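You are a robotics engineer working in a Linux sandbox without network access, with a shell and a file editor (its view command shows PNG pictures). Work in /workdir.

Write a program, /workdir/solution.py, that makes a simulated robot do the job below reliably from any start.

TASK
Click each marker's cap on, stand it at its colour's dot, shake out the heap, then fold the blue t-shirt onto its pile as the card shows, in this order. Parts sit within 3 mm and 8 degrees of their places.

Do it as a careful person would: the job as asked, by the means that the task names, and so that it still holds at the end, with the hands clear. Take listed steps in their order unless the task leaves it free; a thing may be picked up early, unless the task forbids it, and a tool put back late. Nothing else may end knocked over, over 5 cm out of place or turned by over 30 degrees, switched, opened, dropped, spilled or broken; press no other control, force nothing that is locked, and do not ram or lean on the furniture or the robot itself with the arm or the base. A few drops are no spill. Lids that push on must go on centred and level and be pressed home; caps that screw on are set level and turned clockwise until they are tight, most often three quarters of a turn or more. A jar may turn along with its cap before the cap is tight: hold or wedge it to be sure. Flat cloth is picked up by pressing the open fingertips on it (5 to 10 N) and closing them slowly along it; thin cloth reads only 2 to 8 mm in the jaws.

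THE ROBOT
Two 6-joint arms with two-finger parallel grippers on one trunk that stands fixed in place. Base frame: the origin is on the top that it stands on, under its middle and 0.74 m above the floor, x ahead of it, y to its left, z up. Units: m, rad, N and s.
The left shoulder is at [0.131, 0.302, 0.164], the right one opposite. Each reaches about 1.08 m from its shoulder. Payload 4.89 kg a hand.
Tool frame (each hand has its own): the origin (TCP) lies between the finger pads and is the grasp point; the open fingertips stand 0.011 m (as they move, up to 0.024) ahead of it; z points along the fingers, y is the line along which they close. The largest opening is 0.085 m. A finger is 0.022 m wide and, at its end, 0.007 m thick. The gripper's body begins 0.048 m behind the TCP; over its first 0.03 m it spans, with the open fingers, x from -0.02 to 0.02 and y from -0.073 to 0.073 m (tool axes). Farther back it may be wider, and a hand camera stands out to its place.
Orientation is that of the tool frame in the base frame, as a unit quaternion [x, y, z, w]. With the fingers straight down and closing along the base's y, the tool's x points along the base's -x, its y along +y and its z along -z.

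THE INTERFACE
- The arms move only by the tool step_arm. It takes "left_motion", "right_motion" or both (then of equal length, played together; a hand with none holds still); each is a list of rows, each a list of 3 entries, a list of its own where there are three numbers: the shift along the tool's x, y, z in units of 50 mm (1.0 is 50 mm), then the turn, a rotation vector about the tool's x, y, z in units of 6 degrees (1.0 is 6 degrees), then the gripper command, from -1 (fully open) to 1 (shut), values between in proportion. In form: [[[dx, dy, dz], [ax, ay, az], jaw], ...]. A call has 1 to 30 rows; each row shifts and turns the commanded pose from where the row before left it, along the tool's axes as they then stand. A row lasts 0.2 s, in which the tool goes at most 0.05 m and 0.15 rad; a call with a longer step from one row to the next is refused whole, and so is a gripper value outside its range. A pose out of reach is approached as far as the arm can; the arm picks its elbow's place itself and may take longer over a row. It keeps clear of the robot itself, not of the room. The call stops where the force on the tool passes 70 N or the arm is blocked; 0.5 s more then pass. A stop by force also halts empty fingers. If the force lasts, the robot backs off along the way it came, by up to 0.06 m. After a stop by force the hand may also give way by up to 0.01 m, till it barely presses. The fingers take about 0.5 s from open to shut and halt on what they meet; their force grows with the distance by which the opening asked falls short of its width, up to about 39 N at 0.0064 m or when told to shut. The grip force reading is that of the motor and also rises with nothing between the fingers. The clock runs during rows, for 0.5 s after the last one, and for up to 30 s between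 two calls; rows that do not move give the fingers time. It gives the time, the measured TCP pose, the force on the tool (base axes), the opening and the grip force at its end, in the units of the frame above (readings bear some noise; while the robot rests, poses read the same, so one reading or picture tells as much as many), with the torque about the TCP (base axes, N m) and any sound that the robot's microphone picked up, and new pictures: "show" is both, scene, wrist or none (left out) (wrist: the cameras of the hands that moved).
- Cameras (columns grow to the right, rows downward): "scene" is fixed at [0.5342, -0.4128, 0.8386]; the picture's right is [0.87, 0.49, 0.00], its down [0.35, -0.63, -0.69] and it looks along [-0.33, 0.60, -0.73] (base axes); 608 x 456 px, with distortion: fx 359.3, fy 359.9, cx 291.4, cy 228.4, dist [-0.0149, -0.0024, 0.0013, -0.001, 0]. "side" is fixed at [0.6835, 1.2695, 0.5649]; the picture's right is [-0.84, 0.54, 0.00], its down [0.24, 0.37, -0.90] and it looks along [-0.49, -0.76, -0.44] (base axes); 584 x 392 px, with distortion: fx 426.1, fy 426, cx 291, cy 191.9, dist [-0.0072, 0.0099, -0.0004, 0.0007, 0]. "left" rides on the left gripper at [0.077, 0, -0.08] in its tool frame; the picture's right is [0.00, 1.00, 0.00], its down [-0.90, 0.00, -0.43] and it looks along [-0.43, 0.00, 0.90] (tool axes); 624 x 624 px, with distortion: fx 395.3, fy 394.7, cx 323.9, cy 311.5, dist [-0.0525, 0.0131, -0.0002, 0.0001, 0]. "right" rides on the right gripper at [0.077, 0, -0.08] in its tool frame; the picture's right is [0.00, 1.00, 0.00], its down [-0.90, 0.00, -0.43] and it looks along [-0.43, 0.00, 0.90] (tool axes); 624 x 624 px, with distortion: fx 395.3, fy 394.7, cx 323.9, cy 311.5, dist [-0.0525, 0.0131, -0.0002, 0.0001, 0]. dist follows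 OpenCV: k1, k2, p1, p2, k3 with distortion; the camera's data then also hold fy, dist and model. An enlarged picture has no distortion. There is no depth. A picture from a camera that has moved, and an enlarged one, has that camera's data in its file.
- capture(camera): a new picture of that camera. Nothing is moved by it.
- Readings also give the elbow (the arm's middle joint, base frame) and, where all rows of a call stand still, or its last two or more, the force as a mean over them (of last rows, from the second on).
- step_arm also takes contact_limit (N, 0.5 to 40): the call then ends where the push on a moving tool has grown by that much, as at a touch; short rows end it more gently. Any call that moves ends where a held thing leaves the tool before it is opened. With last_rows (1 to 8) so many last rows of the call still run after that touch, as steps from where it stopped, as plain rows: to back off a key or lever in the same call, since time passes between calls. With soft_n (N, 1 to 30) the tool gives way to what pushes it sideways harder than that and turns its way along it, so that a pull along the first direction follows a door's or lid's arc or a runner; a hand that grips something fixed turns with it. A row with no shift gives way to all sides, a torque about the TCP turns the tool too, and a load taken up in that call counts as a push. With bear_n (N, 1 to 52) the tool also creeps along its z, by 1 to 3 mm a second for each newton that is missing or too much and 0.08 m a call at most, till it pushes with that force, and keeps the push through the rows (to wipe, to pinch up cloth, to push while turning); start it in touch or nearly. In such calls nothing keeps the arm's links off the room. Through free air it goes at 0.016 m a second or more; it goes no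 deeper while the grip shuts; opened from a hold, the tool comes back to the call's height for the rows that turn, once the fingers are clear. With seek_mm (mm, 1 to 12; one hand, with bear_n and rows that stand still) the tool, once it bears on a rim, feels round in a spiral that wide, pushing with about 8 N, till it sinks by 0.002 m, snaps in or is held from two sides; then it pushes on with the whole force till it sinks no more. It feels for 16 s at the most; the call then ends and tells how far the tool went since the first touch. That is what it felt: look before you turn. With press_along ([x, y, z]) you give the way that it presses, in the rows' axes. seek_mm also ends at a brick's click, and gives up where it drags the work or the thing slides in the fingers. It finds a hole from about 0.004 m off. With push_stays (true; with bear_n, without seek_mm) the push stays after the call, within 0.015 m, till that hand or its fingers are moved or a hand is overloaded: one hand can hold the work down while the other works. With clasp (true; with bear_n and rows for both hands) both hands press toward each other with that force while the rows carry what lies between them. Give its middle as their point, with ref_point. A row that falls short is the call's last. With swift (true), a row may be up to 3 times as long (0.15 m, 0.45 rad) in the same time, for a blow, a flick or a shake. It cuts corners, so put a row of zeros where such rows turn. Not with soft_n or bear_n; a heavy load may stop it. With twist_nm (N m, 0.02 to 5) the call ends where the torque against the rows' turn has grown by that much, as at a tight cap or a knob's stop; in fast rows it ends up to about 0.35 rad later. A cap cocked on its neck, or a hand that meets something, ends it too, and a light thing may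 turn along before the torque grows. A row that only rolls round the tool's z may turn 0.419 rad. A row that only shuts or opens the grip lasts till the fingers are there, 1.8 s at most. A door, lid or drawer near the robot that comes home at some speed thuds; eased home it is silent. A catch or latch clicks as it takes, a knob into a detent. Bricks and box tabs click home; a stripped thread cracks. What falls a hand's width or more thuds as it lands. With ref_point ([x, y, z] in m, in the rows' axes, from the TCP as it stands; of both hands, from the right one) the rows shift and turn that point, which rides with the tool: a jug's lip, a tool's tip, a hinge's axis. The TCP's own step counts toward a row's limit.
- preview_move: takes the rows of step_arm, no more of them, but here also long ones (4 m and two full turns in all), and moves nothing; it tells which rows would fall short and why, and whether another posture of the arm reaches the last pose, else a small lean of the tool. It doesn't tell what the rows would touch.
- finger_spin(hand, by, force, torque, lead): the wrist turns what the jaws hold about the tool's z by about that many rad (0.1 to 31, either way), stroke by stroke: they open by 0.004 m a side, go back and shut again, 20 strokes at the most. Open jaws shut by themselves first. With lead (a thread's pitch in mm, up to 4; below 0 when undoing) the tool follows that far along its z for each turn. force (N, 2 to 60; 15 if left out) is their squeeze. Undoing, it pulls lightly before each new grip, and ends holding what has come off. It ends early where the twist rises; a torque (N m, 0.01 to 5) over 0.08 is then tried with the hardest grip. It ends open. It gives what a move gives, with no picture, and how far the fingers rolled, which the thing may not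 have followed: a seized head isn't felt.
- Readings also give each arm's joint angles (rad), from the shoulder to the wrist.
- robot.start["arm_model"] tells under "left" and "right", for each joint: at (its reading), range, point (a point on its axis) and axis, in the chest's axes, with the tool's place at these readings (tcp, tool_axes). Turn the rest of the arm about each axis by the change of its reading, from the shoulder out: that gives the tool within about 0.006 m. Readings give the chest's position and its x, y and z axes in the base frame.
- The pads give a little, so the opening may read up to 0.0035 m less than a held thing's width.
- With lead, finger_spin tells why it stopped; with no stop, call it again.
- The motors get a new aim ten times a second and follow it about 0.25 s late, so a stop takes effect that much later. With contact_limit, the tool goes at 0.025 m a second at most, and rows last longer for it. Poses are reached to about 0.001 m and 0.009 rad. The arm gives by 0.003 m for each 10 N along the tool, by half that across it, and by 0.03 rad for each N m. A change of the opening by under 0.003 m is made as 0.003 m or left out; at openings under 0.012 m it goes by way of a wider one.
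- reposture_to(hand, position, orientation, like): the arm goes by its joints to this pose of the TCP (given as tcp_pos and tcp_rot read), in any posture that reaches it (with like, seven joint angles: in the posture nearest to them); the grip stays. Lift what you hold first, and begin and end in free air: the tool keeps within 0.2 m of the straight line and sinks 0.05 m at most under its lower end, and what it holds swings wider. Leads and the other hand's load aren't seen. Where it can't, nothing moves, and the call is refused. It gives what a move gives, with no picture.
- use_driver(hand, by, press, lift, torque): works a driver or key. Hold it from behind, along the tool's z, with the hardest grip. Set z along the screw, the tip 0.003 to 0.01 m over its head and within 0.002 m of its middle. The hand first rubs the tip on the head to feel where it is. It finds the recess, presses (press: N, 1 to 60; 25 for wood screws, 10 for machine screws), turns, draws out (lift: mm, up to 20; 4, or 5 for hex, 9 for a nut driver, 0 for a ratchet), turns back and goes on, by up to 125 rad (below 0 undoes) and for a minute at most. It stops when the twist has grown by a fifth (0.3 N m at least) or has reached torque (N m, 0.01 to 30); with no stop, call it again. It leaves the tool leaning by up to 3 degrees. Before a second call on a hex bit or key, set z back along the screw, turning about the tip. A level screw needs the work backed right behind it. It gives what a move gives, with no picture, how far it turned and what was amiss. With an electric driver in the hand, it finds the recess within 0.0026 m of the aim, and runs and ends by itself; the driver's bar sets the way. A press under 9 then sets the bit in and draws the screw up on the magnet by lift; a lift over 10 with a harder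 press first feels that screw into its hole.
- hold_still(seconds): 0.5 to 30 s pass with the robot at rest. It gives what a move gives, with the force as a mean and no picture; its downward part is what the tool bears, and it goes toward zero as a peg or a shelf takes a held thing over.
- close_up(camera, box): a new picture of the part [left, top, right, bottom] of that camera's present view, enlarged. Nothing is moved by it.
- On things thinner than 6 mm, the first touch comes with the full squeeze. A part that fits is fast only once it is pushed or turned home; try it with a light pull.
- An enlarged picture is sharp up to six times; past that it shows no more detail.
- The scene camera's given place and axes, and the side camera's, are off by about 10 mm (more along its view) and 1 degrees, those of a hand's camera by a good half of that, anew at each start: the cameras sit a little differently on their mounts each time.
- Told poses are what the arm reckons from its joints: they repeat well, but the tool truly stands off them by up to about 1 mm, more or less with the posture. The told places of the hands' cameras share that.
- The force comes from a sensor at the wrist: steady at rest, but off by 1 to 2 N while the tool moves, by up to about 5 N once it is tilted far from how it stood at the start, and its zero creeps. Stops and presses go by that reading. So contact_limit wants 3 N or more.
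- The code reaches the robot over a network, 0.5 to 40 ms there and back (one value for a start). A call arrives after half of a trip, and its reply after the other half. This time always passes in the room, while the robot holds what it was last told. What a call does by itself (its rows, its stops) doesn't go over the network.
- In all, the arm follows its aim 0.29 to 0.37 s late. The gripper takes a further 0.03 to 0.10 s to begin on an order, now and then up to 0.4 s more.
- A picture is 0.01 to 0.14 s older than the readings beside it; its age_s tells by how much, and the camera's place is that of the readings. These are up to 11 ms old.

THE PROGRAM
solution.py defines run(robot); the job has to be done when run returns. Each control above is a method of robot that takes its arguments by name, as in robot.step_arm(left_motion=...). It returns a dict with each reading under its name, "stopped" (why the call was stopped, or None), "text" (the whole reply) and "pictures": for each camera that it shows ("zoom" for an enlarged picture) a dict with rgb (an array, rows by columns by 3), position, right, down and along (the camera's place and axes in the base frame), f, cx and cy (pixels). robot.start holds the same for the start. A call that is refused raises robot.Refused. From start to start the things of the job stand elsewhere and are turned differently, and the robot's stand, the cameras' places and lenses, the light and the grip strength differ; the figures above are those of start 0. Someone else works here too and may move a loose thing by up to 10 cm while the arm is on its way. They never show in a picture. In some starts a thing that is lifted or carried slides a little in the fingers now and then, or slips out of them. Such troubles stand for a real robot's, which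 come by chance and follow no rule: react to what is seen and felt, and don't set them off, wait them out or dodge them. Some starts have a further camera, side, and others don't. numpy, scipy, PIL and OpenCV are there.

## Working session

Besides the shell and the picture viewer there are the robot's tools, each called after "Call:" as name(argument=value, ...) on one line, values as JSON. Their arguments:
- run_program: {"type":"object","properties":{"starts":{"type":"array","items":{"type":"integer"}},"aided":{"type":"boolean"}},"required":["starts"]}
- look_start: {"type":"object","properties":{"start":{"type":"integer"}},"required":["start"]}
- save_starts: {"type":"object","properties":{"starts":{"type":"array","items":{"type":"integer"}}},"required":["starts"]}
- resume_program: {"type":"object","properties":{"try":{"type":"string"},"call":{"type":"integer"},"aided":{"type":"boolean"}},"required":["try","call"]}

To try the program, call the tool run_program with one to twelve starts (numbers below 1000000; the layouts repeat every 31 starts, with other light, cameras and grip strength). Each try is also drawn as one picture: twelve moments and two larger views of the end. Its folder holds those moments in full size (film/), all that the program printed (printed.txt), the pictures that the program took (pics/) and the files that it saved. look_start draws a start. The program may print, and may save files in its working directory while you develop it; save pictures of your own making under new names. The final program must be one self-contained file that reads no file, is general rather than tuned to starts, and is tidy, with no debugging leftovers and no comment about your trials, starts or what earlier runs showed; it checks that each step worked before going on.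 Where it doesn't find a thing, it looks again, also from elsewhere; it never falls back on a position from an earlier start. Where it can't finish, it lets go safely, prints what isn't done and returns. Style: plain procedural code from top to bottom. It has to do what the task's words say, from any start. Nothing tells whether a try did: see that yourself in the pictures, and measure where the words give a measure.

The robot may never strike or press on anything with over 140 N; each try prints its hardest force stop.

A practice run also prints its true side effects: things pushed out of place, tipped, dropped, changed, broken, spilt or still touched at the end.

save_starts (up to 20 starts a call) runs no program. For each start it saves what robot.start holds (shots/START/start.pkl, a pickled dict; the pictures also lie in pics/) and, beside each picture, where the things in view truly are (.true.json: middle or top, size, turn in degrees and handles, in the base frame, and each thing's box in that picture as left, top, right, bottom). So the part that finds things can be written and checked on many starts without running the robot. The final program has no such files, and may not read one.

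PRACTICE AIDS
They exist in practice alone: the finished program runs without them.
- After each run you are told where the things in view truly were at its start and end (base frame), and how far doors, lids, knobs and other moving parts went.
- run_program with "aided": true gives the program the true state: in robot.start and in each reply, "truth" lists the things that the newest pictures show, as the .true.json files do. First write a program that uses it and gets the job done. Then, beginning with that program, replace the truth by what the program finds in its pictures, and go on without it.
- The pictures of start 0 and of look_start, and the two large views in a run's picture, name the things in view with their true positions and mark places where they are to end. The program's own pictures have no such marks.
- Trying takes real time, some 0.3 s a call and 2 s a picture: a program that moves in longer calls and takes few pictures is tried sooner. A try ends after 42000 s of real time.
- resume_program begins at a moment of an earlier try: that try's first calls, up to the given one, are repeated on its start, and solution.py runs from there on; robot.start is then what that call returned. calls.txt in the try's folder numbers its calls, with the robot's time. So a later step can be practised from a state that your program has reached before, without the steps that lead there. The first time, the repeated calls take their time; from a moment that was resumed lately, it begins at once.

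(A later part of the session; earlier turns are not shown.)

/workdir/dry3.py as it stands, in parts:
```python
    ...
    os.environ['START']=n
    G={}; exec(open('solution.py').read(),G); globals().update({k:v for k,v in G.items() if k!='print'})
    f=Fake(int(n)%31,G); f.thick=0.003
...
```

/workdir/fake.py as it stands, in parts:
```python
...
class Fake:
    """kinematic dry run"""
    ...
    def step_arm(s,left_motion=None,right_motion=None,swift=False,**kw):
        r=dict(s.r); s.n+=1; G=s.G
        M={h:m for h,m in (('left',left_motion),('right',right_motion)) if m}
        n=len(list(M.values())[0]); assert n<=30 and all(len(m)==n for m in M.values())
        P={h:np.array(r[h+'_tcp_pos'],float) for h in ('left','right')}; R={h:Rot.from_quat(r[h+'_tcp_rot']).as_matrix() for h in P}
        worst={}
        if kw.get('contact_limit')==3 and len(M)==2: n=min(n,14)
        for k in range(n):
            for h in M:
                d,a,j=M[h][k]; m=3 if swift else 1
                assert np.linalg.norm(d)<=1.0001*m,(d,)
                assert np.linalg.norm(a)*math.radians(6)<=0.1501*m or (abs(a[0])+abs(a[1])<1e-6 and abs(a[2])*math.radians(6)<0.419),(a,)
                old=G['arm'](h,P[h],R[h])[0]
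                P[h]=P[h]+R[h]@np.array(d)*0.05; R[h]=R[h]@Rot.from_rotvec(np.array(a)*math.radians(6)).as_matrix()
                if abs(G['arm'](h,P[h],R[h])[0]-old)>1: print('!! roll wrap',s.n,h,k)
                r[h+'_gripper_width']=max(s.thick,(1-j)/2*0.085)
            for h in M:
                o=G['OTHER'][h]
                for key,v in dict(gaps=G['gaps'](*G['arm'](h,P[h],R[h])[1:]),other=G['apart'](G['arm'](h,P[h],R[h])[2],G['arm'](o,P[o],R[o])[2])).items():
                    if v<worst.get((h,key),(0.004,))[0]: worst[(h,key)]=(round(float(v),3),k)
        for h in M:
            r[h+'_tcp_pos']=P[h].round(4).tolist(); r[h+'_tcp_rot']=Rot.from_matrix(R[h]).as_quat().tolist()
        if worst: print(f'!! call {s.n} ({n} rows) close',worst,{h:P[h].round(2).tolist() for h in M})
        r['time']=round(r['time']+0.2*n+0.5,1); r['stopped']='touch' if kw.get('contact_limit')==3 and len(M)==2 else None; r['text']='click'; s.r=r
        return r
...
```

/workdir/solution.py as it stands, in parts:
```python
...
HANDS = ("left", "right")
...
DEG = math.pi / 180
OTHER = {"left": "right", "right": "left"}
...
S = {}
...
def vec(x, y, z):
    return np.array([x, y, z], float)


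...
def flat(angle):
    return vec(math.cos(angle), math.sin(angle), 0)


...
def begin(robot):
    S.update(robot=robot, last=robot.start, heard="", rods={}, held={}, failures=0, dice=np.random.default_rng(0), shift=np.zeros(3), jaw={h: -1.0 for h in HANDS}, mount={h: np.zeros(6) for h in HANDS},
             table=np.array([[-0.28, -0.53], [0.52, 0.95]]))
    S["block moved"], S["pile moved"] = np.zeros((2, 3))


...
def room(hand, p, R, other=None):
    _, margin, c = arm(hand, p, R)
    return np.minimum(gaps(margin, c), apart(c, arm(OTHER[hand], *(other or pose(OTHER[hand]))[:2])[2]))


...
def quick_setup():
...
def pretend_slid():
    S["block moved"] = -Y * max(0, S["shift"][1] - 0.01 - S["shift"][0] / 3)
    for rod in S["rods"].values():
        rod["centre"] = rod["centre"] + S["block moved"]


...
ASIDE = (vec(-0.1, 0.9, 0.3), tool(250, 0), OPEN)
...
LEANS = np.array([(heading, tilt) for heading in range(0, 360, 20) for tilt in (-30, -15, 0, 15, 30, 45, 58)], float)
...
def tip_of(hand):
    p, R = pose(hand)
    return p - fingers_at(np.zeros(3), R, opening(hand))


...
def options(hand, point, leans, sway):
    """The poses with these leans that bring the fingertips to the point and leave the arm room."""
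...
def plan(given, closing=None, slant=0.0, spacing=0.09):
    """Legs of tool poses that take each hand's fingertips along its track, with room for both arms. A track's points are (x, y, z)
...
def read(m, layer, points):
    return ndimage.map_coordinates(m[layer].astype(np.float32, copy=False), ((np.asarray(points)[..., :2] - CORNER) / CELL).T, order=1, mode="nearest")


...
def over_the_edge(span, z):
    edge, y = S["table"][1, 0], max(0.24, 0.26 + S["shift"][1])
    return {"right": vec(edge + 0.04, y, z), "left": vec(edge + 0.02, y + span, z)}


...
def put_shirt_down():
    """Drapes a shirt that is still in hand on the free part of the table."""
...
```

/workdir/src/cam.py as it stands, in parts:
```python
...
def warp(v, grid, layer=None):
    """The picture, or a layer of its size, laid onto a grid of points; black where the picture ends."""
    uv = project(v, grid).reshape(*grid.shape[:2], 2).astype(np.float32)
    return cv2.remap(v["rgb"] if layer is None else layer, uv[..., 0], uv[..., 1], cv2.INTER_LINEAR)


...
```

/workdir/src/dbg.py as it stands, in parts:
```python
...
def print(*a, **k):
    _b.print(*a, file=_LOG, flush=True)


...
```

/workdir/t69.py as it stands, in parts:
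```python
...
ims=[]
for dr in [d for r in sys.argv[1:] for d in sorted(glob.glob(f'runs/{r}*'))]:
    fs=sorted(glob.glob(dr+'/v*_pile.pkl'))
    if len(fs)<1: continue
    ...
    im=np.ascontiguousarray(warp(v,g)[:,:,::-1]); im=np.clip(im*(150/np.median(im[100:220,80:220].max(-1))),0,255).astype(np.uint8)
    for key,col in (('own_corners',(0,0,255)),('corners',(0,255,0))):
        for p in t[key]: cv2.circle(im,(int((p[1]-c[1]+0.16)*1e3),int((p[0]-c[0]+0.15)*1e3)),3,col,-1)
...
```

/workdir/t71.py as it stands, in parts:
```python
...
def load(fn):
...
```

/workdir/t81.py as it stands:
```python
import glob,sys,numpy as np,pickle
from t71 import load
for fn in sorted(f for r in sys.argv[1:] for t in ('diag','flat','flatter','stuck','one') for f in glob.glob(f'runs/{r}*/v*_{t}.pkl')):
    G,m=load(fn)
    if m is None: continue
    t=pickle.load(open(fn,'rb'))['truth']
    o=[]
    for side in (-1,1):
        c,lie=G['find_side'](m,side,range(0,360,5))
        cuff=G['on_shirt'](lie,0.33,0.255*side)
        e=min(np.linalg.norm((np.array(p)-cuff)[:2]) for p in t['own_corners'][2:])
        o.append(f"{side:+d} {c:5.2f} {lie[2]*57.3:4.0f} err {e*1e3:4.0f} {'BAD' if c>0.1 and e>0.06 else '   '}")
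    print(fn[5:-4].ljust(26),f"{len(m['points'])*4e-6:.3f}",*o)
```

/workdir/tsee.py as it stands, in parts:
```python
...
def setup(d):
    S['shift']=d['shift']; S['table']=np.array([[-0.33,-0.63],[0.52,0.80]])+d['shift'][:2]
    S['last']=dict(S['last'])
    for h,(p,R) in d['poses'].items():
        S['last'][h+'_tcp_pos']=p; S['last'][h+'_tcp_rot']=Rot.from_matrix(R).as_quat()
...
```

View /workdir/tmp/a.png

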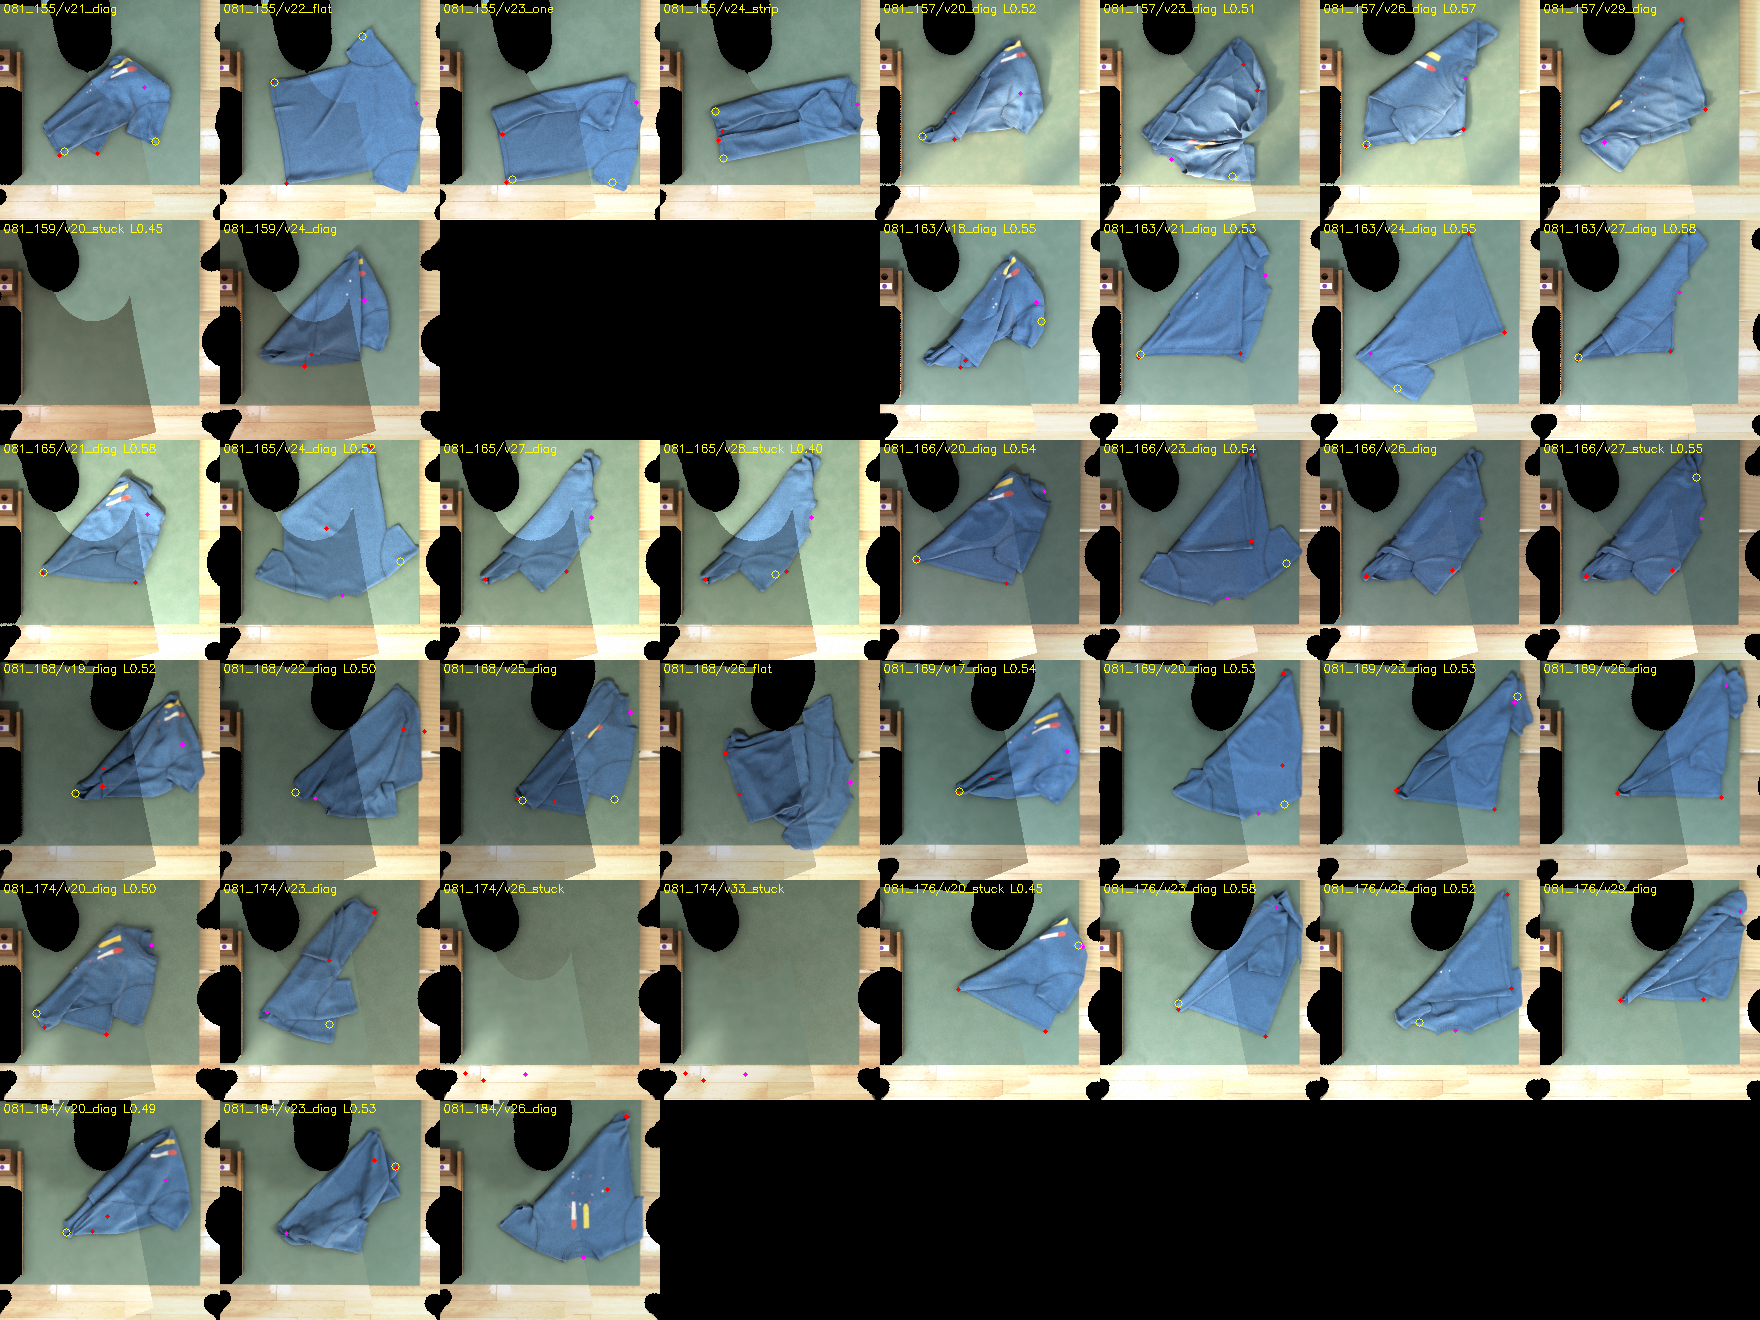

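```bash
cd /workdir && cat t68.py t69.py && cat > t83.py <<'E'
"""first fold: strip, half, pile views with true pile positions"""
from tsee import *
import re,os
n=290; ims=[]
for r in sys.argv[1:]:
  for dr in sorted(glob.glob(f'runs/{r}*')):
    fs=sorted(glob.glob(dr+'/v*_pile.pkl'),key=lambda f:int(re.search(r'/v(\d+)',f).group(1)))[:2]
    o=[]
    for k,f in enumerate(fs):
        d=pickle.load(open(f,'rb')); setup(d); t=d['truth']; v=d['v']; c=np.array([0.35,0.081,0])+d['shift']
        piles=[x for x in v['truth'] if x['name'].startswith('folded')]
        p=max(piles,key=lambda x:x['centre'][2]) if piles else None
        o.append(f"pile {((np.array(p['centre'])-c)*1e3).round()} {p.get('turn')}" if p else '')
        if k: o.append(f"c {((np.array(t['centre'])-c)*1e3).round()[:2]} neck {((np.array(t['neck'])-c)*1e3).round()[:2]} {((np.array(t['corners'])-c)*1e3).round()[:,:2].astype(int).tolist()}")
        half=0.17
        g=np.dstack([*np.meshgrid(c[0]+np.linspace(-half,half,n),c[1]+np.linspace(-half,half,n),indexing='ij'),np.full((n,n),0.065)])
        im=np.ascontiguousarray(warp(v,g)[:,:,::-1]); px=lambda p: tuple(int(x) for x in (((np.array(p[:2])-c[:2])/half/2+0.5)*n)[::-1])
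        for q in t['own_corners'][:2]: cv2.circle(im,px(q),2,(0,0,255),-1)
        cv2.circle(im,px(t['neck']),2,(255,0,255),-1)
        pc=np.array(p['centre'] if p and p['centre'][2]>0.03 else c)
        cv2.rectangle(im,px(pc[:2]-[.122,.1075]),px(pc[:2]+[.122,.1075]),(0,255,0),1)
        cv2.putText(im,f[5:-4].replace('start',''),(3,12),0,0.4,(0,255,255),1); ims.append(im)
    print(dr[5:],*o)
W=6; ims+=[np.zeros((n,n,3),np.uint8)]*(-len(ims)%W)
cv2.imwrite('tmp/a.png',np.vstack([np.hstack(ims[i:i+W]) for i in range(0,len(ims),W)]))
E
python t83.py 081
```

```text
from tsee import *
import os
ims=[]
for dr in [d for r in sys.argv[1:] for d in sorted(glob.glob(f'runs/{r}*'))]:
    fs=sorted(glob.glob(dr+'/v*_pile.pkl'))
    if len(fs)<2: continue
    d=pickle.load(open(fs[-1],'rb')); setup(d); v=d['views'][0]
    c=np.array([0.35,0.081,0.068])+d['shift']
    g=c+np.dstack([*np.mgrid[-0.16:0.16:0.001,-0.15:0.15:0.001],np.zeros((320,300))])
    im=np.ascontiguousarray(warp(v,g)[:,:,::-1]); im=np.clip(im*(150/np.median(im[100:220,80:220].max(-1))),0,255).astype(np.uint8)
    cv2.putText(im,dr[5:],(3,14),0,0.5,(0,255,255),1)
    o=cv2.imread(dr+'/oblique.png')[200:440,150:500]; o=cv2.resize(o,(300,206),interpolation=cv2.INTER_AREA)
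    ims.append(np.vstack([im,o]))
W=int(os.environ.get('W',4)); ims+=[ims[0]*0]*(-len(ims)%W)
cv2.imwrite('tmp/a.png',np.vstack([np.hstack(ims[i:i+W]) for i in range(0,len(ims),W)]))
from tsee import *
import os
ims=[]
for dr in [d for r in sys.argv[1:] for d in sorted(glob.glob(f'runs/{r}*'))]:
    fs=sorted(glob.glob(dr+'/v*_pile.pkl'))
    if len(fs)<1: continue
    d=pickle.load(open(fs[0],'rb')); setup(d); v=d['views'][0]; t=d['truth']
    c=np.array([0.35,0.041,0.062])+d['shift']
    g=c+np.dstack([*np.mgrid[-0.15:0.15:0.001,-0.16:0.16:0.001],np.zeros((300,320))])
    im=np.ascontiguousarray(warp(v,g)[:,:,::-1]); im=np.clip(im*(150/np.median(im[100:220,80:220].max(-1))),0,255).astype(np.uint8)
    for key,col in (('own_corners',(0,0,255)),('corners',(0,255,0))):
        for p in t[key]: cv2.circle(im,(int((p[1]-c[1]+0.16)*1e3),int((p[0]-c[0]+0.15)*1e3)),3,col,-1)
    p=t['neck']; cv2.circle(im,(int((p[1]-c[1]+0.16)*1e3),int((p[0]-c[0]+0.15)*1e3)),3,(0,255,255),-1)
    cv2.putText(im,dr[5:],(3,14),0,0.5,(0,255,255),1)
    ims.append(im)
    s=pickle.load(open(sorted(glob.glob(dr+'/v*_strip.pkl'))[-1],'rb'))['truth']
    print(dr[5:],'strip hem-neck',np.linalg.norm(np.mean(s['own_corners'][:2],0)-s['neck']).round(3),'hem width',np.linalg.norm(np.subtract(*s['own_corners'][:2])).round(3))
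W=int(os.environ.get('W',4)); ims+=[ims[0]*0]*(-len(ims)%W)
cv2.imwrite('tmp/a.png',np.vstack([np.hstack(ims[i:i+W]) for i in range(0,len(ims),W)]))
081_start155 pile [ 1.  0. 40.] None pile [ 2. -2. 40.] None c [ 6. -2.] neck [-113.   -4.] [[117, -92], [93, 101], [-109, 87], [-106, -92]]
081_start157 pile [ 0. -0. 40.] None pile [ 0. -2. 40.] None c [ 8. -0.] neck [-116.  -10.] [[105, -99], [114, 99], [-101, 98], [-112, -98]]
081_start159 pile [ 0. -0. 40.] None pile [  3. -12.  40.] None c [11. 10.] neck [-119.   11.] [[123, -71], [102, 115], [-120, 84], [-106, -87]]
081_start163 pile [ 0.  0. 40.] None pile [ 1. -2. 40.] None c [9. 7.] neck [-108.  -14.] [[109, 106], [-100, 90], [-111, -80], [109, -92]]
081_start164 pile [ 1. -1. 40.] None pile [ 1. -1. 40.] None c [ 14. -14.] neck [-106.   -9.] [[119, -109], [118, 82], [-104, 71], [-97, -108]]
081_start165 pile [-0. -0. 40.] None pile [ 1. -3. 40.] None c [-0.  4.] neck [-119.    9.] [[114, -89], [102, 102], [-117, 89], [-100, -92]]
081_start166 pile [-0. -0. 40.] None pile [ 1. -3. 40.] None c [ 3. -5.] neck [-116.  -10.] [[110, -98], [102, 88], [-95, 96], [-112, -92]]
081_start168 pile [ 0. -0. 40.] None pile [ 0. -1. 40.] None c [ 5. -7.] neck [-108.   -8.] [[110, -100], [105, 94], [-104, 84], [-97, -102]]
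081_start169 pile [ 0.  0. 40.] None pile [ 1. -6. 40.] None c [13. 15.] neck [-109.   14.] [[123, -75], [104, 121], [-99, 110], [-91, -99]]
081_start174 pile [-0. -0. 40.] None pile [-0. -1. 40.] None c [ 1. 12.] neck [-122.   11.] [[105, -91], [106, 110], [-107, 102], [-116, -75]]
081_start176 pile [ 0. -1. 40.] None pile [ 0. -1. 40.] None c [10.  0.] neck [-103.    0.] [[114, -93], [106, 105], [-106, 92], [-96, -96]]
081_start184 pile [ 1.  0. 40.] None pile [ 1.  0. 40.] None c [3. 0.] neck [-105.   -2.] [[112, -90], [95, 101], [-118, 74], [-115, -83]]
```

View /workdir/tmp/a.png

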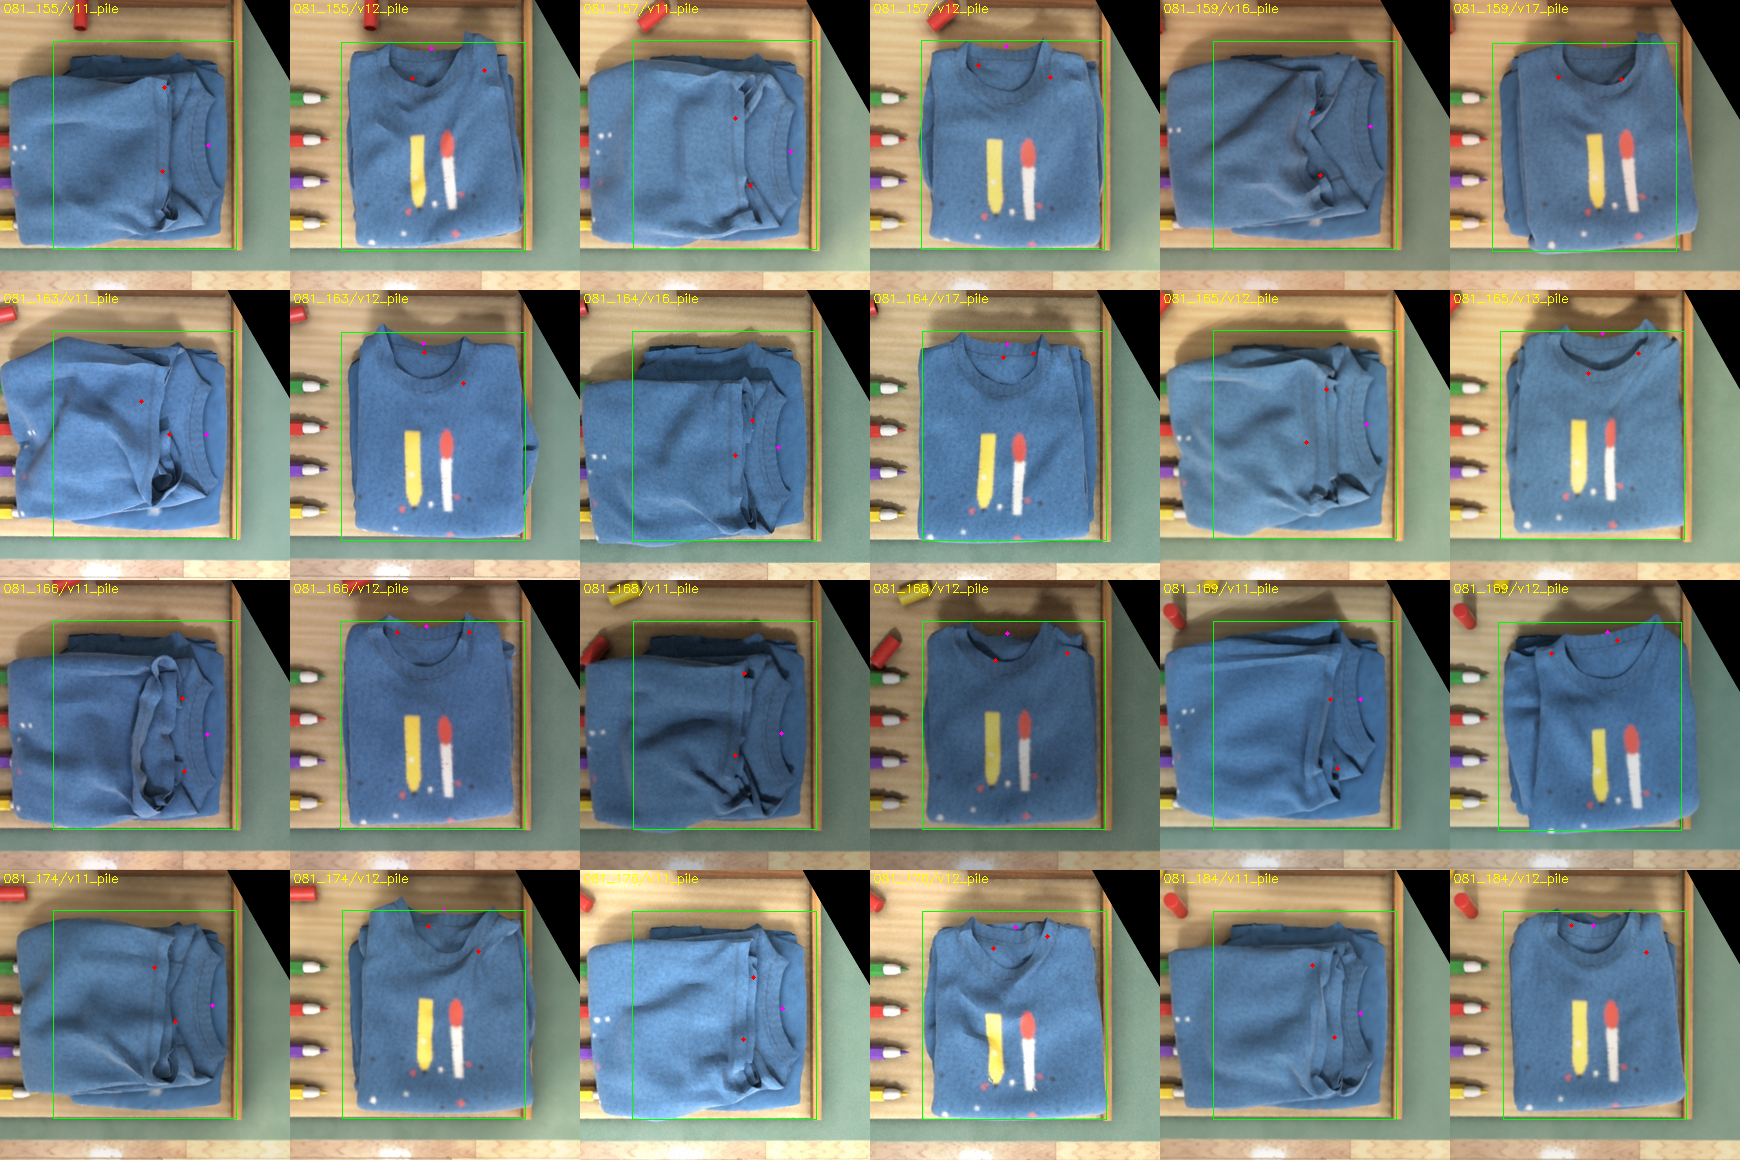

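```bash
cd /workdir && awk '{ if ($0 ~ /6[0-5][0-9]\.[0-9]/) print }' runs/081_start174/calls.txt | cut -c1-420 | head -30; timeout 500 python t81.py 081 | grep -E "diag" | awk '{split($1,a,"/v"); if (a[2]+0>12) print}'
```

```text
237 603.0 s step_arm
238 605.8 s step_arm
239 607.3 s step_arm
240 608.5 s step_arm
241 609.7 s step_arm
242 616.6 s step_arm
243 621.2 s step_arm
244 623.9 s step_arm
245 626.4 s step_arm
246 631.1 s step_arm
247 634.0 s step_arm
248 636.0 s step_arm
249 642.7 s step_arm
250 644.9 s step_arm
251 647.9 s step_arm
252 647.9 s capture
253 651.7 s step_arm
254 653.9 s step_arm
255 653.9 s capture
256 657.1 s step_arm
257 657.1 s capture
258 658.8 s step_arm
259 658.8 s capture
081_start155/v21_diag      0.080 -1  0.32  197 err  330 BAD +1  0.66  115 err   15    
081_start157/v20_diag      0.067 -1 -0.25  202 err  241     +1 -0.02  106 err   60    
081_start157/v23_diag      0.119 -1  0.66  322 err   31     +1  0.55  355 err   43    
081_start157/v26_diag      0.093 -1 -0.53  331 err  187     +1 -0.13   39 err  166    
081_start157/v29_diag      0.094 -1  0.18  280 err   18     +1  0.19  347 err  177 BAD
081_start159/v24_diag      0.096 -1 -0.15   88 err  161     +1 -0.13   31 err  312    
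081_start163/v18_diag      0.071 -1 -0.58  205 err  225     +1  0.36  124 err    8    
081_start163/v21_diag      0.104 -1 -0.47   74 err  115     +1 -0.05  257 err   81    
081_start163/v24_diag      0.119 -1  1.00  293 err   38     +1 -0.02  143 err  131    
081_start163/v27_diag      0.067 -1 -0.26  328 err  193     +1 -0.28  176 err   33    
081_start163/v30_diag      0.114 -1  0.73  295 err   19     +1 -0.05  147 err  153    
081_start165/v21_diag      0.081 -1 -0.47  200 err  266     +1 -0.13  263 err  152    
081_start165/v24_diag      0.147 -1  1.00    8 err   41     +1  1.00   12 err   38    
081_start165/v27_diag      0.074 -1 -0.13   55 err   54     +1  0.66   80 err   39    
081_start165/v32_diag      0.162 -1  0.66  113 err   78 BAD +1  0.66  133 err   40    
081_start166/v20_diag      0.091 -1 -0.58   45 err   99     +1  0.08   16 err  312    
081_start166/v23_diag      0.132 -1  1.00   10 err   44     +1  1.00   12 err   31    
081_start166/v26_diag      0.094 -1  0.43   64 err   45     +1  1.00   82 err   39    
081_start166/v30_diag      0.103 -1 -0.92  200 err  294     +1 -0.04   31 err  298    
081_start168/v19_diag      0.081 -1  0.04  135 err  182     +1 -0.17  144 err   39    
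081_start168/v22_diag      0.112 -1 -0.58  328 err   30     +1  0.06    2 err  117    
081_start168/v25_diag      0.098 -1  0.55   77 err  137 BAD +1  0.89  107 err   33    
081_start169/v17_diag      0.079 -1 -0.26   74 err  133     +1  0.06  253 err  133    
081_start169/v20_diag      0.112 -1  0.66  346 err   52     +1  0.77   11 err   30    
081_start169/v23_diag      0.096 -1 -0.42  321 err   68     +1  0.36  171 err   21    
081_start169/v26_diag      0.094 -1 -0.86  330 err   50     +1  0.45  175 err   28    
081_start174/v20_diag      0.086 -1 -0.70  198 err  305     +1 -0.20  109 err   27    
081_start174/v23_diag      0.084 -1  0.23  329 err   33     +1  0.23    8 err  247 BAD
081_start176/v23_diag      0.101 -1 -0.86  199 err  312     +1 -0.02   96 err  135    
081_start176/v26_diag      0.102 -1  0.29   -0 err   53     +1  0.66   22 err   52    
081_start176/v29_diag      0.076 -1 -0.13   54 err   50     +1 -0.02   30 err  255    
081_start184/v20_diag      0.088 -1 -0.01   74 err  167     +1 -0.13   99 err   94    
081_start184/v23_diag      0.084 -1 -0.42  306 err   15     +1  0.25  163 err  257 BAD
081_start184/v26_diag      0.124 -1  0.55  348 err   18     +1  1.00    4 err   27    
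```

```bash
cd /workdir && cat src/kin.py
```

```text
FIXED = np.array([[[0.085, -0.217, 0], [0.485, 0.213, 0.009]], [[0.083, -0.217, 0], [0.487, -0.206, 0.021]], [[0.083, 0.202, 0], [0.487, 0.213, 0.021]],
                  [[0.093, 0.023, 0], [0.161, 0.193, BLOCK_TOP]], [[0.22, -0.032, 0], [0.475, 0.19, 0.052]]])
# For each part of an arm, from the shoulder to the fingers: its count of spheres, their radius, and the radius that the robot itself keeps clear.
LINKS = np.array([(3, 0.074, 0.093), (8, 0.06, 0.072), (2, 0.064, 0.089), (10, 0.048, 0.05), (4, 0.046, 0.053), (2, 0.046, 0.053), (6, 0.044, 0.043),
                  (2, 0.028, 0.022), (2, 0.018, 0.018), (1, 0.012, 0.03)])
ARM_RADII, GUARD_RADII = np.repeat(LINKS[:, 1:], LINKS[:, 0].astype(int), axis=0).T
OWN_GUARDS = GUARD_RADII[:, None] + GUARD_RADII
GUARDS = OWN_GUARDS + 0.005
GUARDS[:29, [34, -1]] += 0.028
GUARDS = np.maximum(GUARDS, GUARDS.T)
OWN_GUARDS[26] += 0.009
FOOT_GUARDS = ARM_RADII + 0.072
FOOT_GUARDS[[34, -1]] += 0.039


def dot(a, b):
    return (a * b).sum(-1, keepdims=True)


def arm(hand, p, R):
    """The arm's posture for tool poses: its last joint's angle, its margin to the joint limits, and the middles of spheres that cover it."""
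    mirror = vec(1, 1 if hand == "right" else -1, 1)
    x, y, z, p = R[..., 0] * mirror, R[..., 1] * mirror, R[..., 2] * mirror, p * mirror
    wrist = p - 0.242 * z
    to_x, to_y = dot(wrist - ARM_BASE, X), dot(wrist - ARM_BASE, Y)
    swing = np.arctan2(to_y, to_x) - np.arcsin(np.minimum(1.0, 0.134 / np.hypot(to_x, to_y)))
    out, side = np.cos(swing) * X + np.sin(swing) * Y, np.cos(swing) * Y - np.sin(swing) * X
    link = np.cross(z, side)
    link = link / np.sqrt(dot(link, link) + 1e-12)
    knuckle = wrist - 0.1 * link
    far, high = dot(knuckle - ARM_BASE, out), dot(knuckle - ARM_BASE, Z)
    bend = np.arccos(np.clip((far ** 2 + high ** 2 - 0.425 ** 2 - 0.392 ** 2) / (2 * 0.425 * 0.392), -1, 1))
    lift = np.arctan2(far, high) - np.arctan2(0.392 * np.sin(bend), 0.425 + 0.392 * np.cos(bend))
    pitch = lift + bend + np.arctan2(dot(link, Z), dot(link, out))
    roll = np.arctan2(dot(x, np.cross(link, z)), -dot(x, link))
    margins = [bend - 0.3, 2.8 - bend, lift + 1.6, pitch + 1.1, 4.7 - pitch, np.arccos(np.minimum(np.abs(dot(z, side)), 1)) - 0.3, 3.0 - np.abs(roll),
               swing + 2.85, np.hypot(to_x, to_y) - 0.15]
    upper = np.sin(lift) * out + np.cos(lift) * Z
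    elbow = ARM_BASE + 0.425 * upper
    links = [(ARM_BASE + 0.065 * side, ARM_BASE + 0.143 * side), (ARM_BASE - 0.035 * upper + 0.149 * side, elbow + 0.01 * upper + 0.1 * side),
             (elbow - 0.01 * upper + 0.08 * side, elbow - 0.028 * upper + 0.16 * side), (elbow + 0.005 * side, knuckle - 0.13 * side), (knuckle - 0.135 * side, knuckle - 0.01 * side),
             (knuckle + 0.025 * link, knuckle + 0.068 * link), (wrist - 0.025 * z, wrist + 0.16 * z), (p + 0.04 * x - 0.10 * z, p + 0.08 * x - 0.095 * z),
             (p - 0.055 * y - 0.052 * z, p + 0.055 * y - 0.052 * z), (p, p)]
    middles = np.concatenate([np.linspace(a, b, int(n), axis=-2) for (a, b), n in zip(links, LINKS[:, 0])], axis=-2) * mirror
    return roll[..., 0] * mirror[1], np.min(margins, axis=0)[..., 0], middles


def hand_balls(p, R, width):
    """Spheres that cover the fingers, the gripper's body and its camera."""
    tip, half = tip_ahead(width), width / 2
    finger = [(x * (0.011 - r), half + r, tip - back, r) for back, r in [(0.0036, 0.0036), (0.011, 0.004), (0.02, 0.006), (0.032, 0.008)] for x in (-1, 0, 1)]
    finger += [(0, half + 0.016, tip - 0.05, 0.014), (0, 0.04 + 0.3 * half, -0.055, 0.02), (0, 0.02, -0.07, 0.022)]
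    balls = np.array(finger + [(x, -y, z, r) for x, y, z, r in finger] + [(0, 0, -0.11, 0.044), (0, 0, -0.16, 0.044), (0.08, 0, -0.09, 0.028), (0.05, 0, -0.10, 0.025)])
    return p[..., None, :] + balls[:, :3] @ np.swapaxes(R, -1, -2), balls[:, 3]


def boxes():
    placed = FIXED + S["shift"]
    placed[3] += S["block moved"]
    placed[4] += S["pile moved"]
    return placed


def clutter(centres, radii, but=(), tall=False):
    """How far these spheres keep from the table and from what is on it, or only from the tall things."""
    x, y, z = np.moveaxis(centres, -1, 0)
    outside = np.maximum(boxes()[:, 0] - centres[..., None, :], centres[..., None, :] - boxes()[:, 1])
    far = [(np.linalg.norm(np.maximum(outside, 0), axis=-1) + np.minimum(outside.max(-1), 0)).min(-1)]
    if not tall:
        far += [z + 0.04 * (y > S["table"][1, 1] + radii), np.hypot(x, y) - np.where(z < 0.14, 0.056, 0.03), np.hypot(x - ARM_BASE[0], np.abs(y) + ARM_BASE[1]) - 0.08]
    for key, rod in S["rods"].items():
        if key not in but and (rod["kind"] == "standing" or not tall):
            reach = rod["length"] / 2 - 0.005
            along = np.clip(dot(centres - rod["centre"], rod["axis"]), -reach, reach + 0.03 * (rod["kind"] == "marker"))
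            far.append(np.linalg.norm(centres - rod["centre"] - along * rod["axis"], axis=-1) - 0.01)
    return (np.min(far, axis=0) - radii).min(-1)


def apart(c, d, guards=GUARDS):
    """The gap between two sets of spheres; by default, those of the two arms."""
    squares = dot(c, c) + np.swapaxes(dot(d, d), -1, -2) - 2 * c @ np.swapaxes(d, -1, -2)
    return (np.sqrt(np.maximum(squares, 0)) - guards).min((-1, -2))


def gaps(margin, c):
    """How far an arm keeps from its limits, the walls, the table, the things on it, itself and the robot's fixed parts."""
    (x, y, z), r, (low, high) = np.moveaxis(c[..., :-1, :], -1, 0), ARM_RADII[:-1], S["table"]
    bases = np.hypot(np.hypot(c[..., 0] - ARM_BASE[0], np.abs(c[..., 1]) + ARM_BASE[1]), np.maximum(c[..., 2] - 0.18, 0)) - FOOT_GUARDS
    around = np.min([x - low[0], y - low[1], z + 0.04 * (y > high[1] + r), np.hypot(x, y) - np.where(z - r / 2 < 0.12, 0.055, 0.028)], axis=0) - r
    itself = apart(c[..., 26:, :], c[..., :11, :], OWN_GUARDS[26:, :11])
    return np.min([margin / 2, around.min(-1), bases[..., 20:].min(-1), clutter(c[..., :-1, :], r, tall=True), itself], axis=0)


def room(hand, p, R, other=None):
    _, margin, c = arm(hand, p, R)
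    return np.minimum(gaps(margin, c), apart(c, arm(OTHER[hand], *(other or pose(OTHER[hand]))[:2])[2]))


def stacked(poses):
    return np.array([q[0] for q in poses]), np.array([q[1] for q in poses])


def sweep(hand, a, b, n):
    """n poses from a to b on a straight line; the tool rolls the way round that its last joint allows."""
    (p, R), (q, Q) = a[:2], b[:2]
    first, last = arm(hand, p, R)[0], arm(hand, q, Q)[0]
    lean = np.cross(R[:, 2], Q[:, 2])
    angle = math.atan2(np.linalg.norm(lean), R[:, 2] @ Q[:, 2])
    parts = np.arange(1, n + 1) / n
    poses = [(p + (q - p) * t, spin(lean, angle * t) @ R) for t in parts]
    rolls = first + (last - first) * parts - arm(hand, *stacked(poses))[0]
    return [(place, axes @ spin(Z, roll), *b[2:]) for (place, axes), roll in zip(poses, rolls)]


def route(hand, now, stops):
    """Rows from a pose through the stops, short enough for the tool's speed."""
    path = []
    for stop in stops:
        n = rows_between(now, stop, 0.048, 0.14)
        while True:
            leg = sweep(hand, now, stop, n)
            if all(rows_between(a, b, 0.049, 0.148) == 1 for a, b in zip([now] + leg, leg)) or n > 90:
                break
            n += max(1, n // 4)
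        path, now = path + leg, stop
    return path


def leeway(hand, poses, other):
    """For each pose, the room that the arm has and how far the hand, with a rod that it holds, keeps from the things on the table."""
    p, R = stacked(poses)
    free = np.minimum(room(hand, p, R, other), clutter(*hand_balls(p, R, max(opening(hand), *poses[-1][2:], 0))))
    if hand in S["held"]:
        free = np.minimum(free, clutter(p[:, None] + np.linspace(*ends(S["held"][hand]), 8) @ np.swapaxes(R, 1, 2), 0.012))
    return free


def free_way(hand, start, goal, other, high):
    """Rows through free air between two poses: straight if there is room, else by ever wider detours. None if there is no way."""
    enough = min(0.015, max(leeway(hand, [start, goal], other).min(), 0) - 0.003)
    best, dice, (halfway, axes) = (enough - 0.008, None), np.random.default_rng(0), sweep(hand, start, goal[:2], 2)[0]
    for wide in [0, *np.linspace(0.04, 0.45, 150)]:
        level, back = high + dice.uniform(0, wide / 2), dice.choice([0, min(wide, 0.1)])
        first, last = ([(at(p - back * R[:, 2], level), R, *width)] * bool(p[2] < level - 0.002) for p, R, *width in (start[:2], goal))
        place = halfway + wide * unit(dice.normal(size=3))
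        middle = [(at(place, max(place[2], level)), spin(dice.normal(size=3), dice.uniform(0, 1.5 * wide)) @ axes)] * bool(wide)
        if wide and leeway(hand, middle, other)[0] < enough:
            continue
        path = route(hand, start, first + middle + last + [goal])
        best = max(best, (leeway(hand, path, other).min(), path), key=lambda b: b[0])
        if best[0] >= enough:
            break
    return best[1]


def travel(hand, p, R, *width, high=0.0):
    path = free_way(hand, pose(hand), (np.array(p, float), R, *width), pose(OTHER[hand]), high)
    if path is None:
        raise Stuck(f"the {hand} arm finds no free way")
    return play({hand: path})


def rest():
    return vec(0.42, -0.06, 0.28) + S["shift"], tool(130, 10)


def approach(goals):
    """The hands through free air to their poses: together if there is room, else one after the other."""
    paths = {h: route(h, pose(h), [g]) for h, g in goals.items()}
    if len(paths) == 2:
        count = max(len(p) for p in paths.values())
        paths = {h: p + p[-1:] * (count - len(p)) for h, p in paths.items()}
        if min(leeway(h, paths[h], stacked(paths[OTHER[h]])).min() for h in HANDS) > 0.01:
            return play(paths)
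    moves = sorted(goals.items(), key=lambda move: -min(room(move[0], *move[1][:2]), 0.03))
    for order in [moves, moves[::-1], [("right", rest())] + sorted(moves, key=lambda move: move[0])][:len(moves) * 2 - 1]:
        now, paths = {h: pose(h) for h in HANDS}, []
        for hand, goal in order:
            paths.append(room(hand, *goal[:2], now[OTHER[hand]]) > 0 and free_way(hand, now[hand], goal, now[OTHER[hand]], 0.08))
            now[hand] = goal
            if not paths[-1]:
                break
        else:
            return [play({hand: path}) for (hand, _), path in zip(order, paths)]
    raise Stuck("the arms find no free way")
```

```bash
cd /workdir && grep "pinch" runs/081_start174/log.txt | tail -2 | cut -c1-200; grep -n "ASIDE =" -A3 src/cam.py src/markers.py | head; cat > dry4.py <<'E'
import sys, os, numpy as np
from fake import Fake
from scipy.spatial.transform import Rotation as Rot
np.set_printoptions(precision=3,suppress=True,linewidth=200)
for n in sys.argv[1:]:
  for hand in ('left','right'):
   for span in (0.38,0.55):
    res=[]
    for heading in range(0,360,45):
      os.environ['START']=n
      G={}; exec(open('solution.py').read(),G); globals().update({k:v for k,v in G.items() if k!='print'})
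      f=Fake(int(n)%31,G); f.thick=0.003; log=[]
      G['keep']=lambda *a: None; G['film']=lambda *a: None; G['say']=lambda t='': None
      G['print']=lambda *a: log.append(a[1]) if a[0] in ('CRASH','STUCK') else None
      begin(f); quick_setup(); pretend_slid()
      spots=over_the_edge(span,0.37)
      try: hover=plan({h:[p,p+0.01*Z] for h,p in spots.items()},{h:flat(heading*DEG) for h in HANDS})[0][0]
      except Stuck: res.append('x'); continue
      o=options(hand,spots[hand],np.array([(heading,t) for t in (0,15,-15,30,-30)],float),np.eye(3))
      ok=[k for k in range(len(o['p'])) if room(hand,o['p'][k],o['R'][k],hover[OTHER[hand]])>0]
      if not ok: res.append('-'); continue
      hover[hand]=o['p'][ok[0]],o['R'][ok[0]]
      for h,(p,R) in hover.items(): f.r[h+'_tcp_pos']=p.tolist(); f.r[h+'_tcp_rot']=Rot.from_matrix(R).as_quat().tolist(); f.r[h+'_gripper_width']=0.003
      S['last']=f.r; S['jaw'][OTHER[hand]]=0; S['jaw'][hand]=1
      try: put_shirt_down(); res.append(f"{heading}:{len(log)}{tip_of(hand).round(2)}")
      except Stuck as e: res.append(f'{heading}:STUCK')
    print(n,hand,span,*res)
E
(timeout 550 python dry4.py 4 > /tmp/d1.txt 2>&1 & timeout 550 python dry4.py 13 > /tmp/d2.txt 2>&1; wait); cat /tmp/d1.txt /tmp/d2.txt | cut -c1-250
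```

```text
[pinch l[92. -0.] cost 0] t=577.1 wall=4705 | l [0.382, 0.598, 0.027] F[-1.6, -2.0, 10.1] w0.0044 | r [0.421, 0.04, 0.28] F[0.0, 0.4, 0.9] w0.0853
[pinch r[37. 16.] cost 7] t=616.6 wall=5132 | l [0.258, 0.775, 0.171] F[-0.2, -0.9, 1.2] w0.0040 | r [0.462, 0.41, 0.03] F[-1.9, 1.4, 10.8] w0.0052
src/markers.py:5:ASIDE = (vec(-0.1, 0.9, 0.3), tool(250, 0), OPEN)
src/markers.py-6-SLOPES = [tool(heading, tilt)[:, 2] for tilt in (0, 15, 30, 45, 57) for heading in range(0, 360, 20 if tilt else 360)]
src/markers.py-7-
src/markers.py-8-
4 left 0.38 0:0[0.29 0.69 0.06] - 90:0[0.29 0.69 0.06] 135:0[0.29 0.69 0.06] 180:0[0.29 0.69 0.06] 225:0[0.29 0.69 0.06] 270:0[0.29 0.69 0.06] 315:0[0.29 0.69 0.06]
4 left 0.55 0:0[0.29 0.69 0.06] 45:0[0.29 0.69 0.06] 90:0[0.29 0.69 0.06] 135:0[0.29 0.69 0.06] 180:0[0.29 0.69 0.06] 225:0[0.29 0.69 0.06] 270:0[0.29 0.69 0.06] 315:0[0.29 0.69 0.06]
4 right 0.38 - - - - - - - -
4 right 0.55 - - - - - - - -
13 left 0.38 0:0[0.29 0.62 0.06] 45:0[0.29 0.62 0.06] 90:0[0.29 0.62 0.06] 135:0[0.29 0.62 0.06] 180:0[0.29 0.62 0.06] 225:0[0.29 0.62 0.06] 270:0[0.29 0.62 0.06] 315:0[0.29 0.62 0.06]
13 left 0.55 0:0[0.29 0.62 0.06] - 90:0[0.29 0.62 0.06] 135:0[0.29 0.62 0.06] 180:0[0.29 0.62 0.06] 225:0[0.29 0.62 0.06] 270:0[0.29 0.62 0.06] 315:0[0.29 0.62 0.06]
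13 right 0.38 0:0[0.36 0.36 0.06] - 90:0[0.36 0.36 0.06] - 180:1[0.36 0.36 0.06] 225:1[0.36 0.36 0.06] 270:1[0.36 0.36 0.06] -
13 right 0.55 0:0[0.36 0.36 0.06] - 90:0[0.36 0.36 0.06] - 180:1[0.36 0.36 0.06] 225:1[0.36 0.36 0.06] 270:1[0.36 0.36 0.06] -
```

```bash
cd /workdir && cat > dry5.py <<'E'
import sys, os, numpy as np
from fake import Fake
np.set_printoptions(precision=3,suppress=True,linewidth=200)
for n in sys.argv[1:]:
    os.environ['START']=n
    G={}; exec(open('solution.py').read(),G); globals().update({k:v for k,v in G.items() if k!='print'})
    f=Fake(int(n)%31,G); begin(f); quick_setup(); pretend_slid()
    print(n,S['shift'])
    for z in (0.58,0.48,0.37,0.2,0.06):
        print('z',z)
        for x in (0.2,0.25,0.3,0.37,0.45):
            row=[]
            for y in (0.2,0.25,0.3,0.35,0.4,0.45,0.5):
                o=options('right',vec(x,y,z),LEANS,np.eye(3))
                row.append(int((room('right',o['p'],o['R'],ASIDE)>0.003).sum()) if len(o['p']) else 0)
            print('  x',x,*[f'{r:4d}' for r in row])
E
python dry5.py 4 2>&1 | tail -32
```

```text
4 [0.  0.1 0. ]
z 0.58
  x 0.2   28   21   17    0    0    0    0
  x 0.25   23   21   13    7    0    0    0
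  x 0.3   24   18   13    8    4    0    0
  x 0.37   21   16    9    6    3    1    0
  x 0.45   16   10    6    4    2    0    0
z 0.48
  x 0.2   73   47   36   13    0    0    0
  x 0.25   71   45   34   17    0    0    0
  x 0.3   71   41   25   18    6    0    0
  x 0.37   46   35   21   15    8    3    1
  x 0.45   36   25   17    9    6    3    0
z 0.37
  x 0.2   97   91   74   32    0    0    0
  x 0.25   96   87   71   38    2    0    0
  x 0.3   95   83   69   36   19   10    3
  x 0.37   90   73   44   30   17   10    5
  x 0.45   77   52   35   21   15    7    2
z 0.2
  x 0.2  108  100   96    4    0    0    0
  x 0.25  109  100   94   65    0    0    0
  x 0.3  111  101   93   75   38    0    0
  x 0.37  108  100   88   68   35   17   10
  x 0.45  101   99   78   44   28   14    5
z 0.06
  x 0.2   71   88   67   16    0    0    0
  x 0.25  103   93   80   36    1    0    0
  x 0.3  105   95   84   64   23    5    0
  x 0.37  107  101   86   73   48   22   13
  x 0.45  108  102   89   69   36   20   13
```

```bash
cd /workdir && cat > t84.py <<'E'
"""tail views"""
from tsee import *
import re,os
ims=[]
for pat in sys.argv[1:]:
  for f in sorted(glob.glob('runs/'+pat+'_tail.pkl')):
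    d=pickle.load(open(f,'rb')); setup(d); t=d['truth']; v=d['v']
    c=np.array([0.36+d['shift'][0],0.47+max(d['shift'][1],0)])
    g=np.dstack([*np.meshgrid(c[0]+np.arange(-.15,.15,.0015),c[1]+np.arange(-.225,.2249,.0015),indexing='ij'),np.full((200,300),0.01)])
    im=cv2.convertScaleAbs(np.ascontiguousarray(warp(v,g)[:,:,::-1]),alpha=1.3); px=lambda p: (int((p[1]-c[1]+.225)/.0015),int((p[0]-c[0]+.15)/.0015))
    for k,q in enumerate(t['own_corners']): cv2.circle(im,px(q),2,(0,0,255) if k<2 else (0,255,0),-1)
    cv2.circle(im,px(t['neck']),2,(255,0,255),-1)
    cv2.putText(im,f[5:-4].replace('start',''),(3,12),0,0.4,(0,255,255),1); ims.append(im)
W=6; ims+=[0*ims[0]]*(-len(ims)%W)
cv2.imwrite('tmp/a.png',np.vstack([np.hstack(ims[i:i+W]) for i in range(0,len(ims),W)]))
E
python t84.py '081*/v0?' '074_start?/v11' '081_start163/v26' '081_start165/v26' '081_start166/v25' '081_start157/v25' '081_start169/v22' '081_start176/v28' '081_start165/v23' '081_start163/v23' '081_start165/v20'
```

```text
(no output)
```

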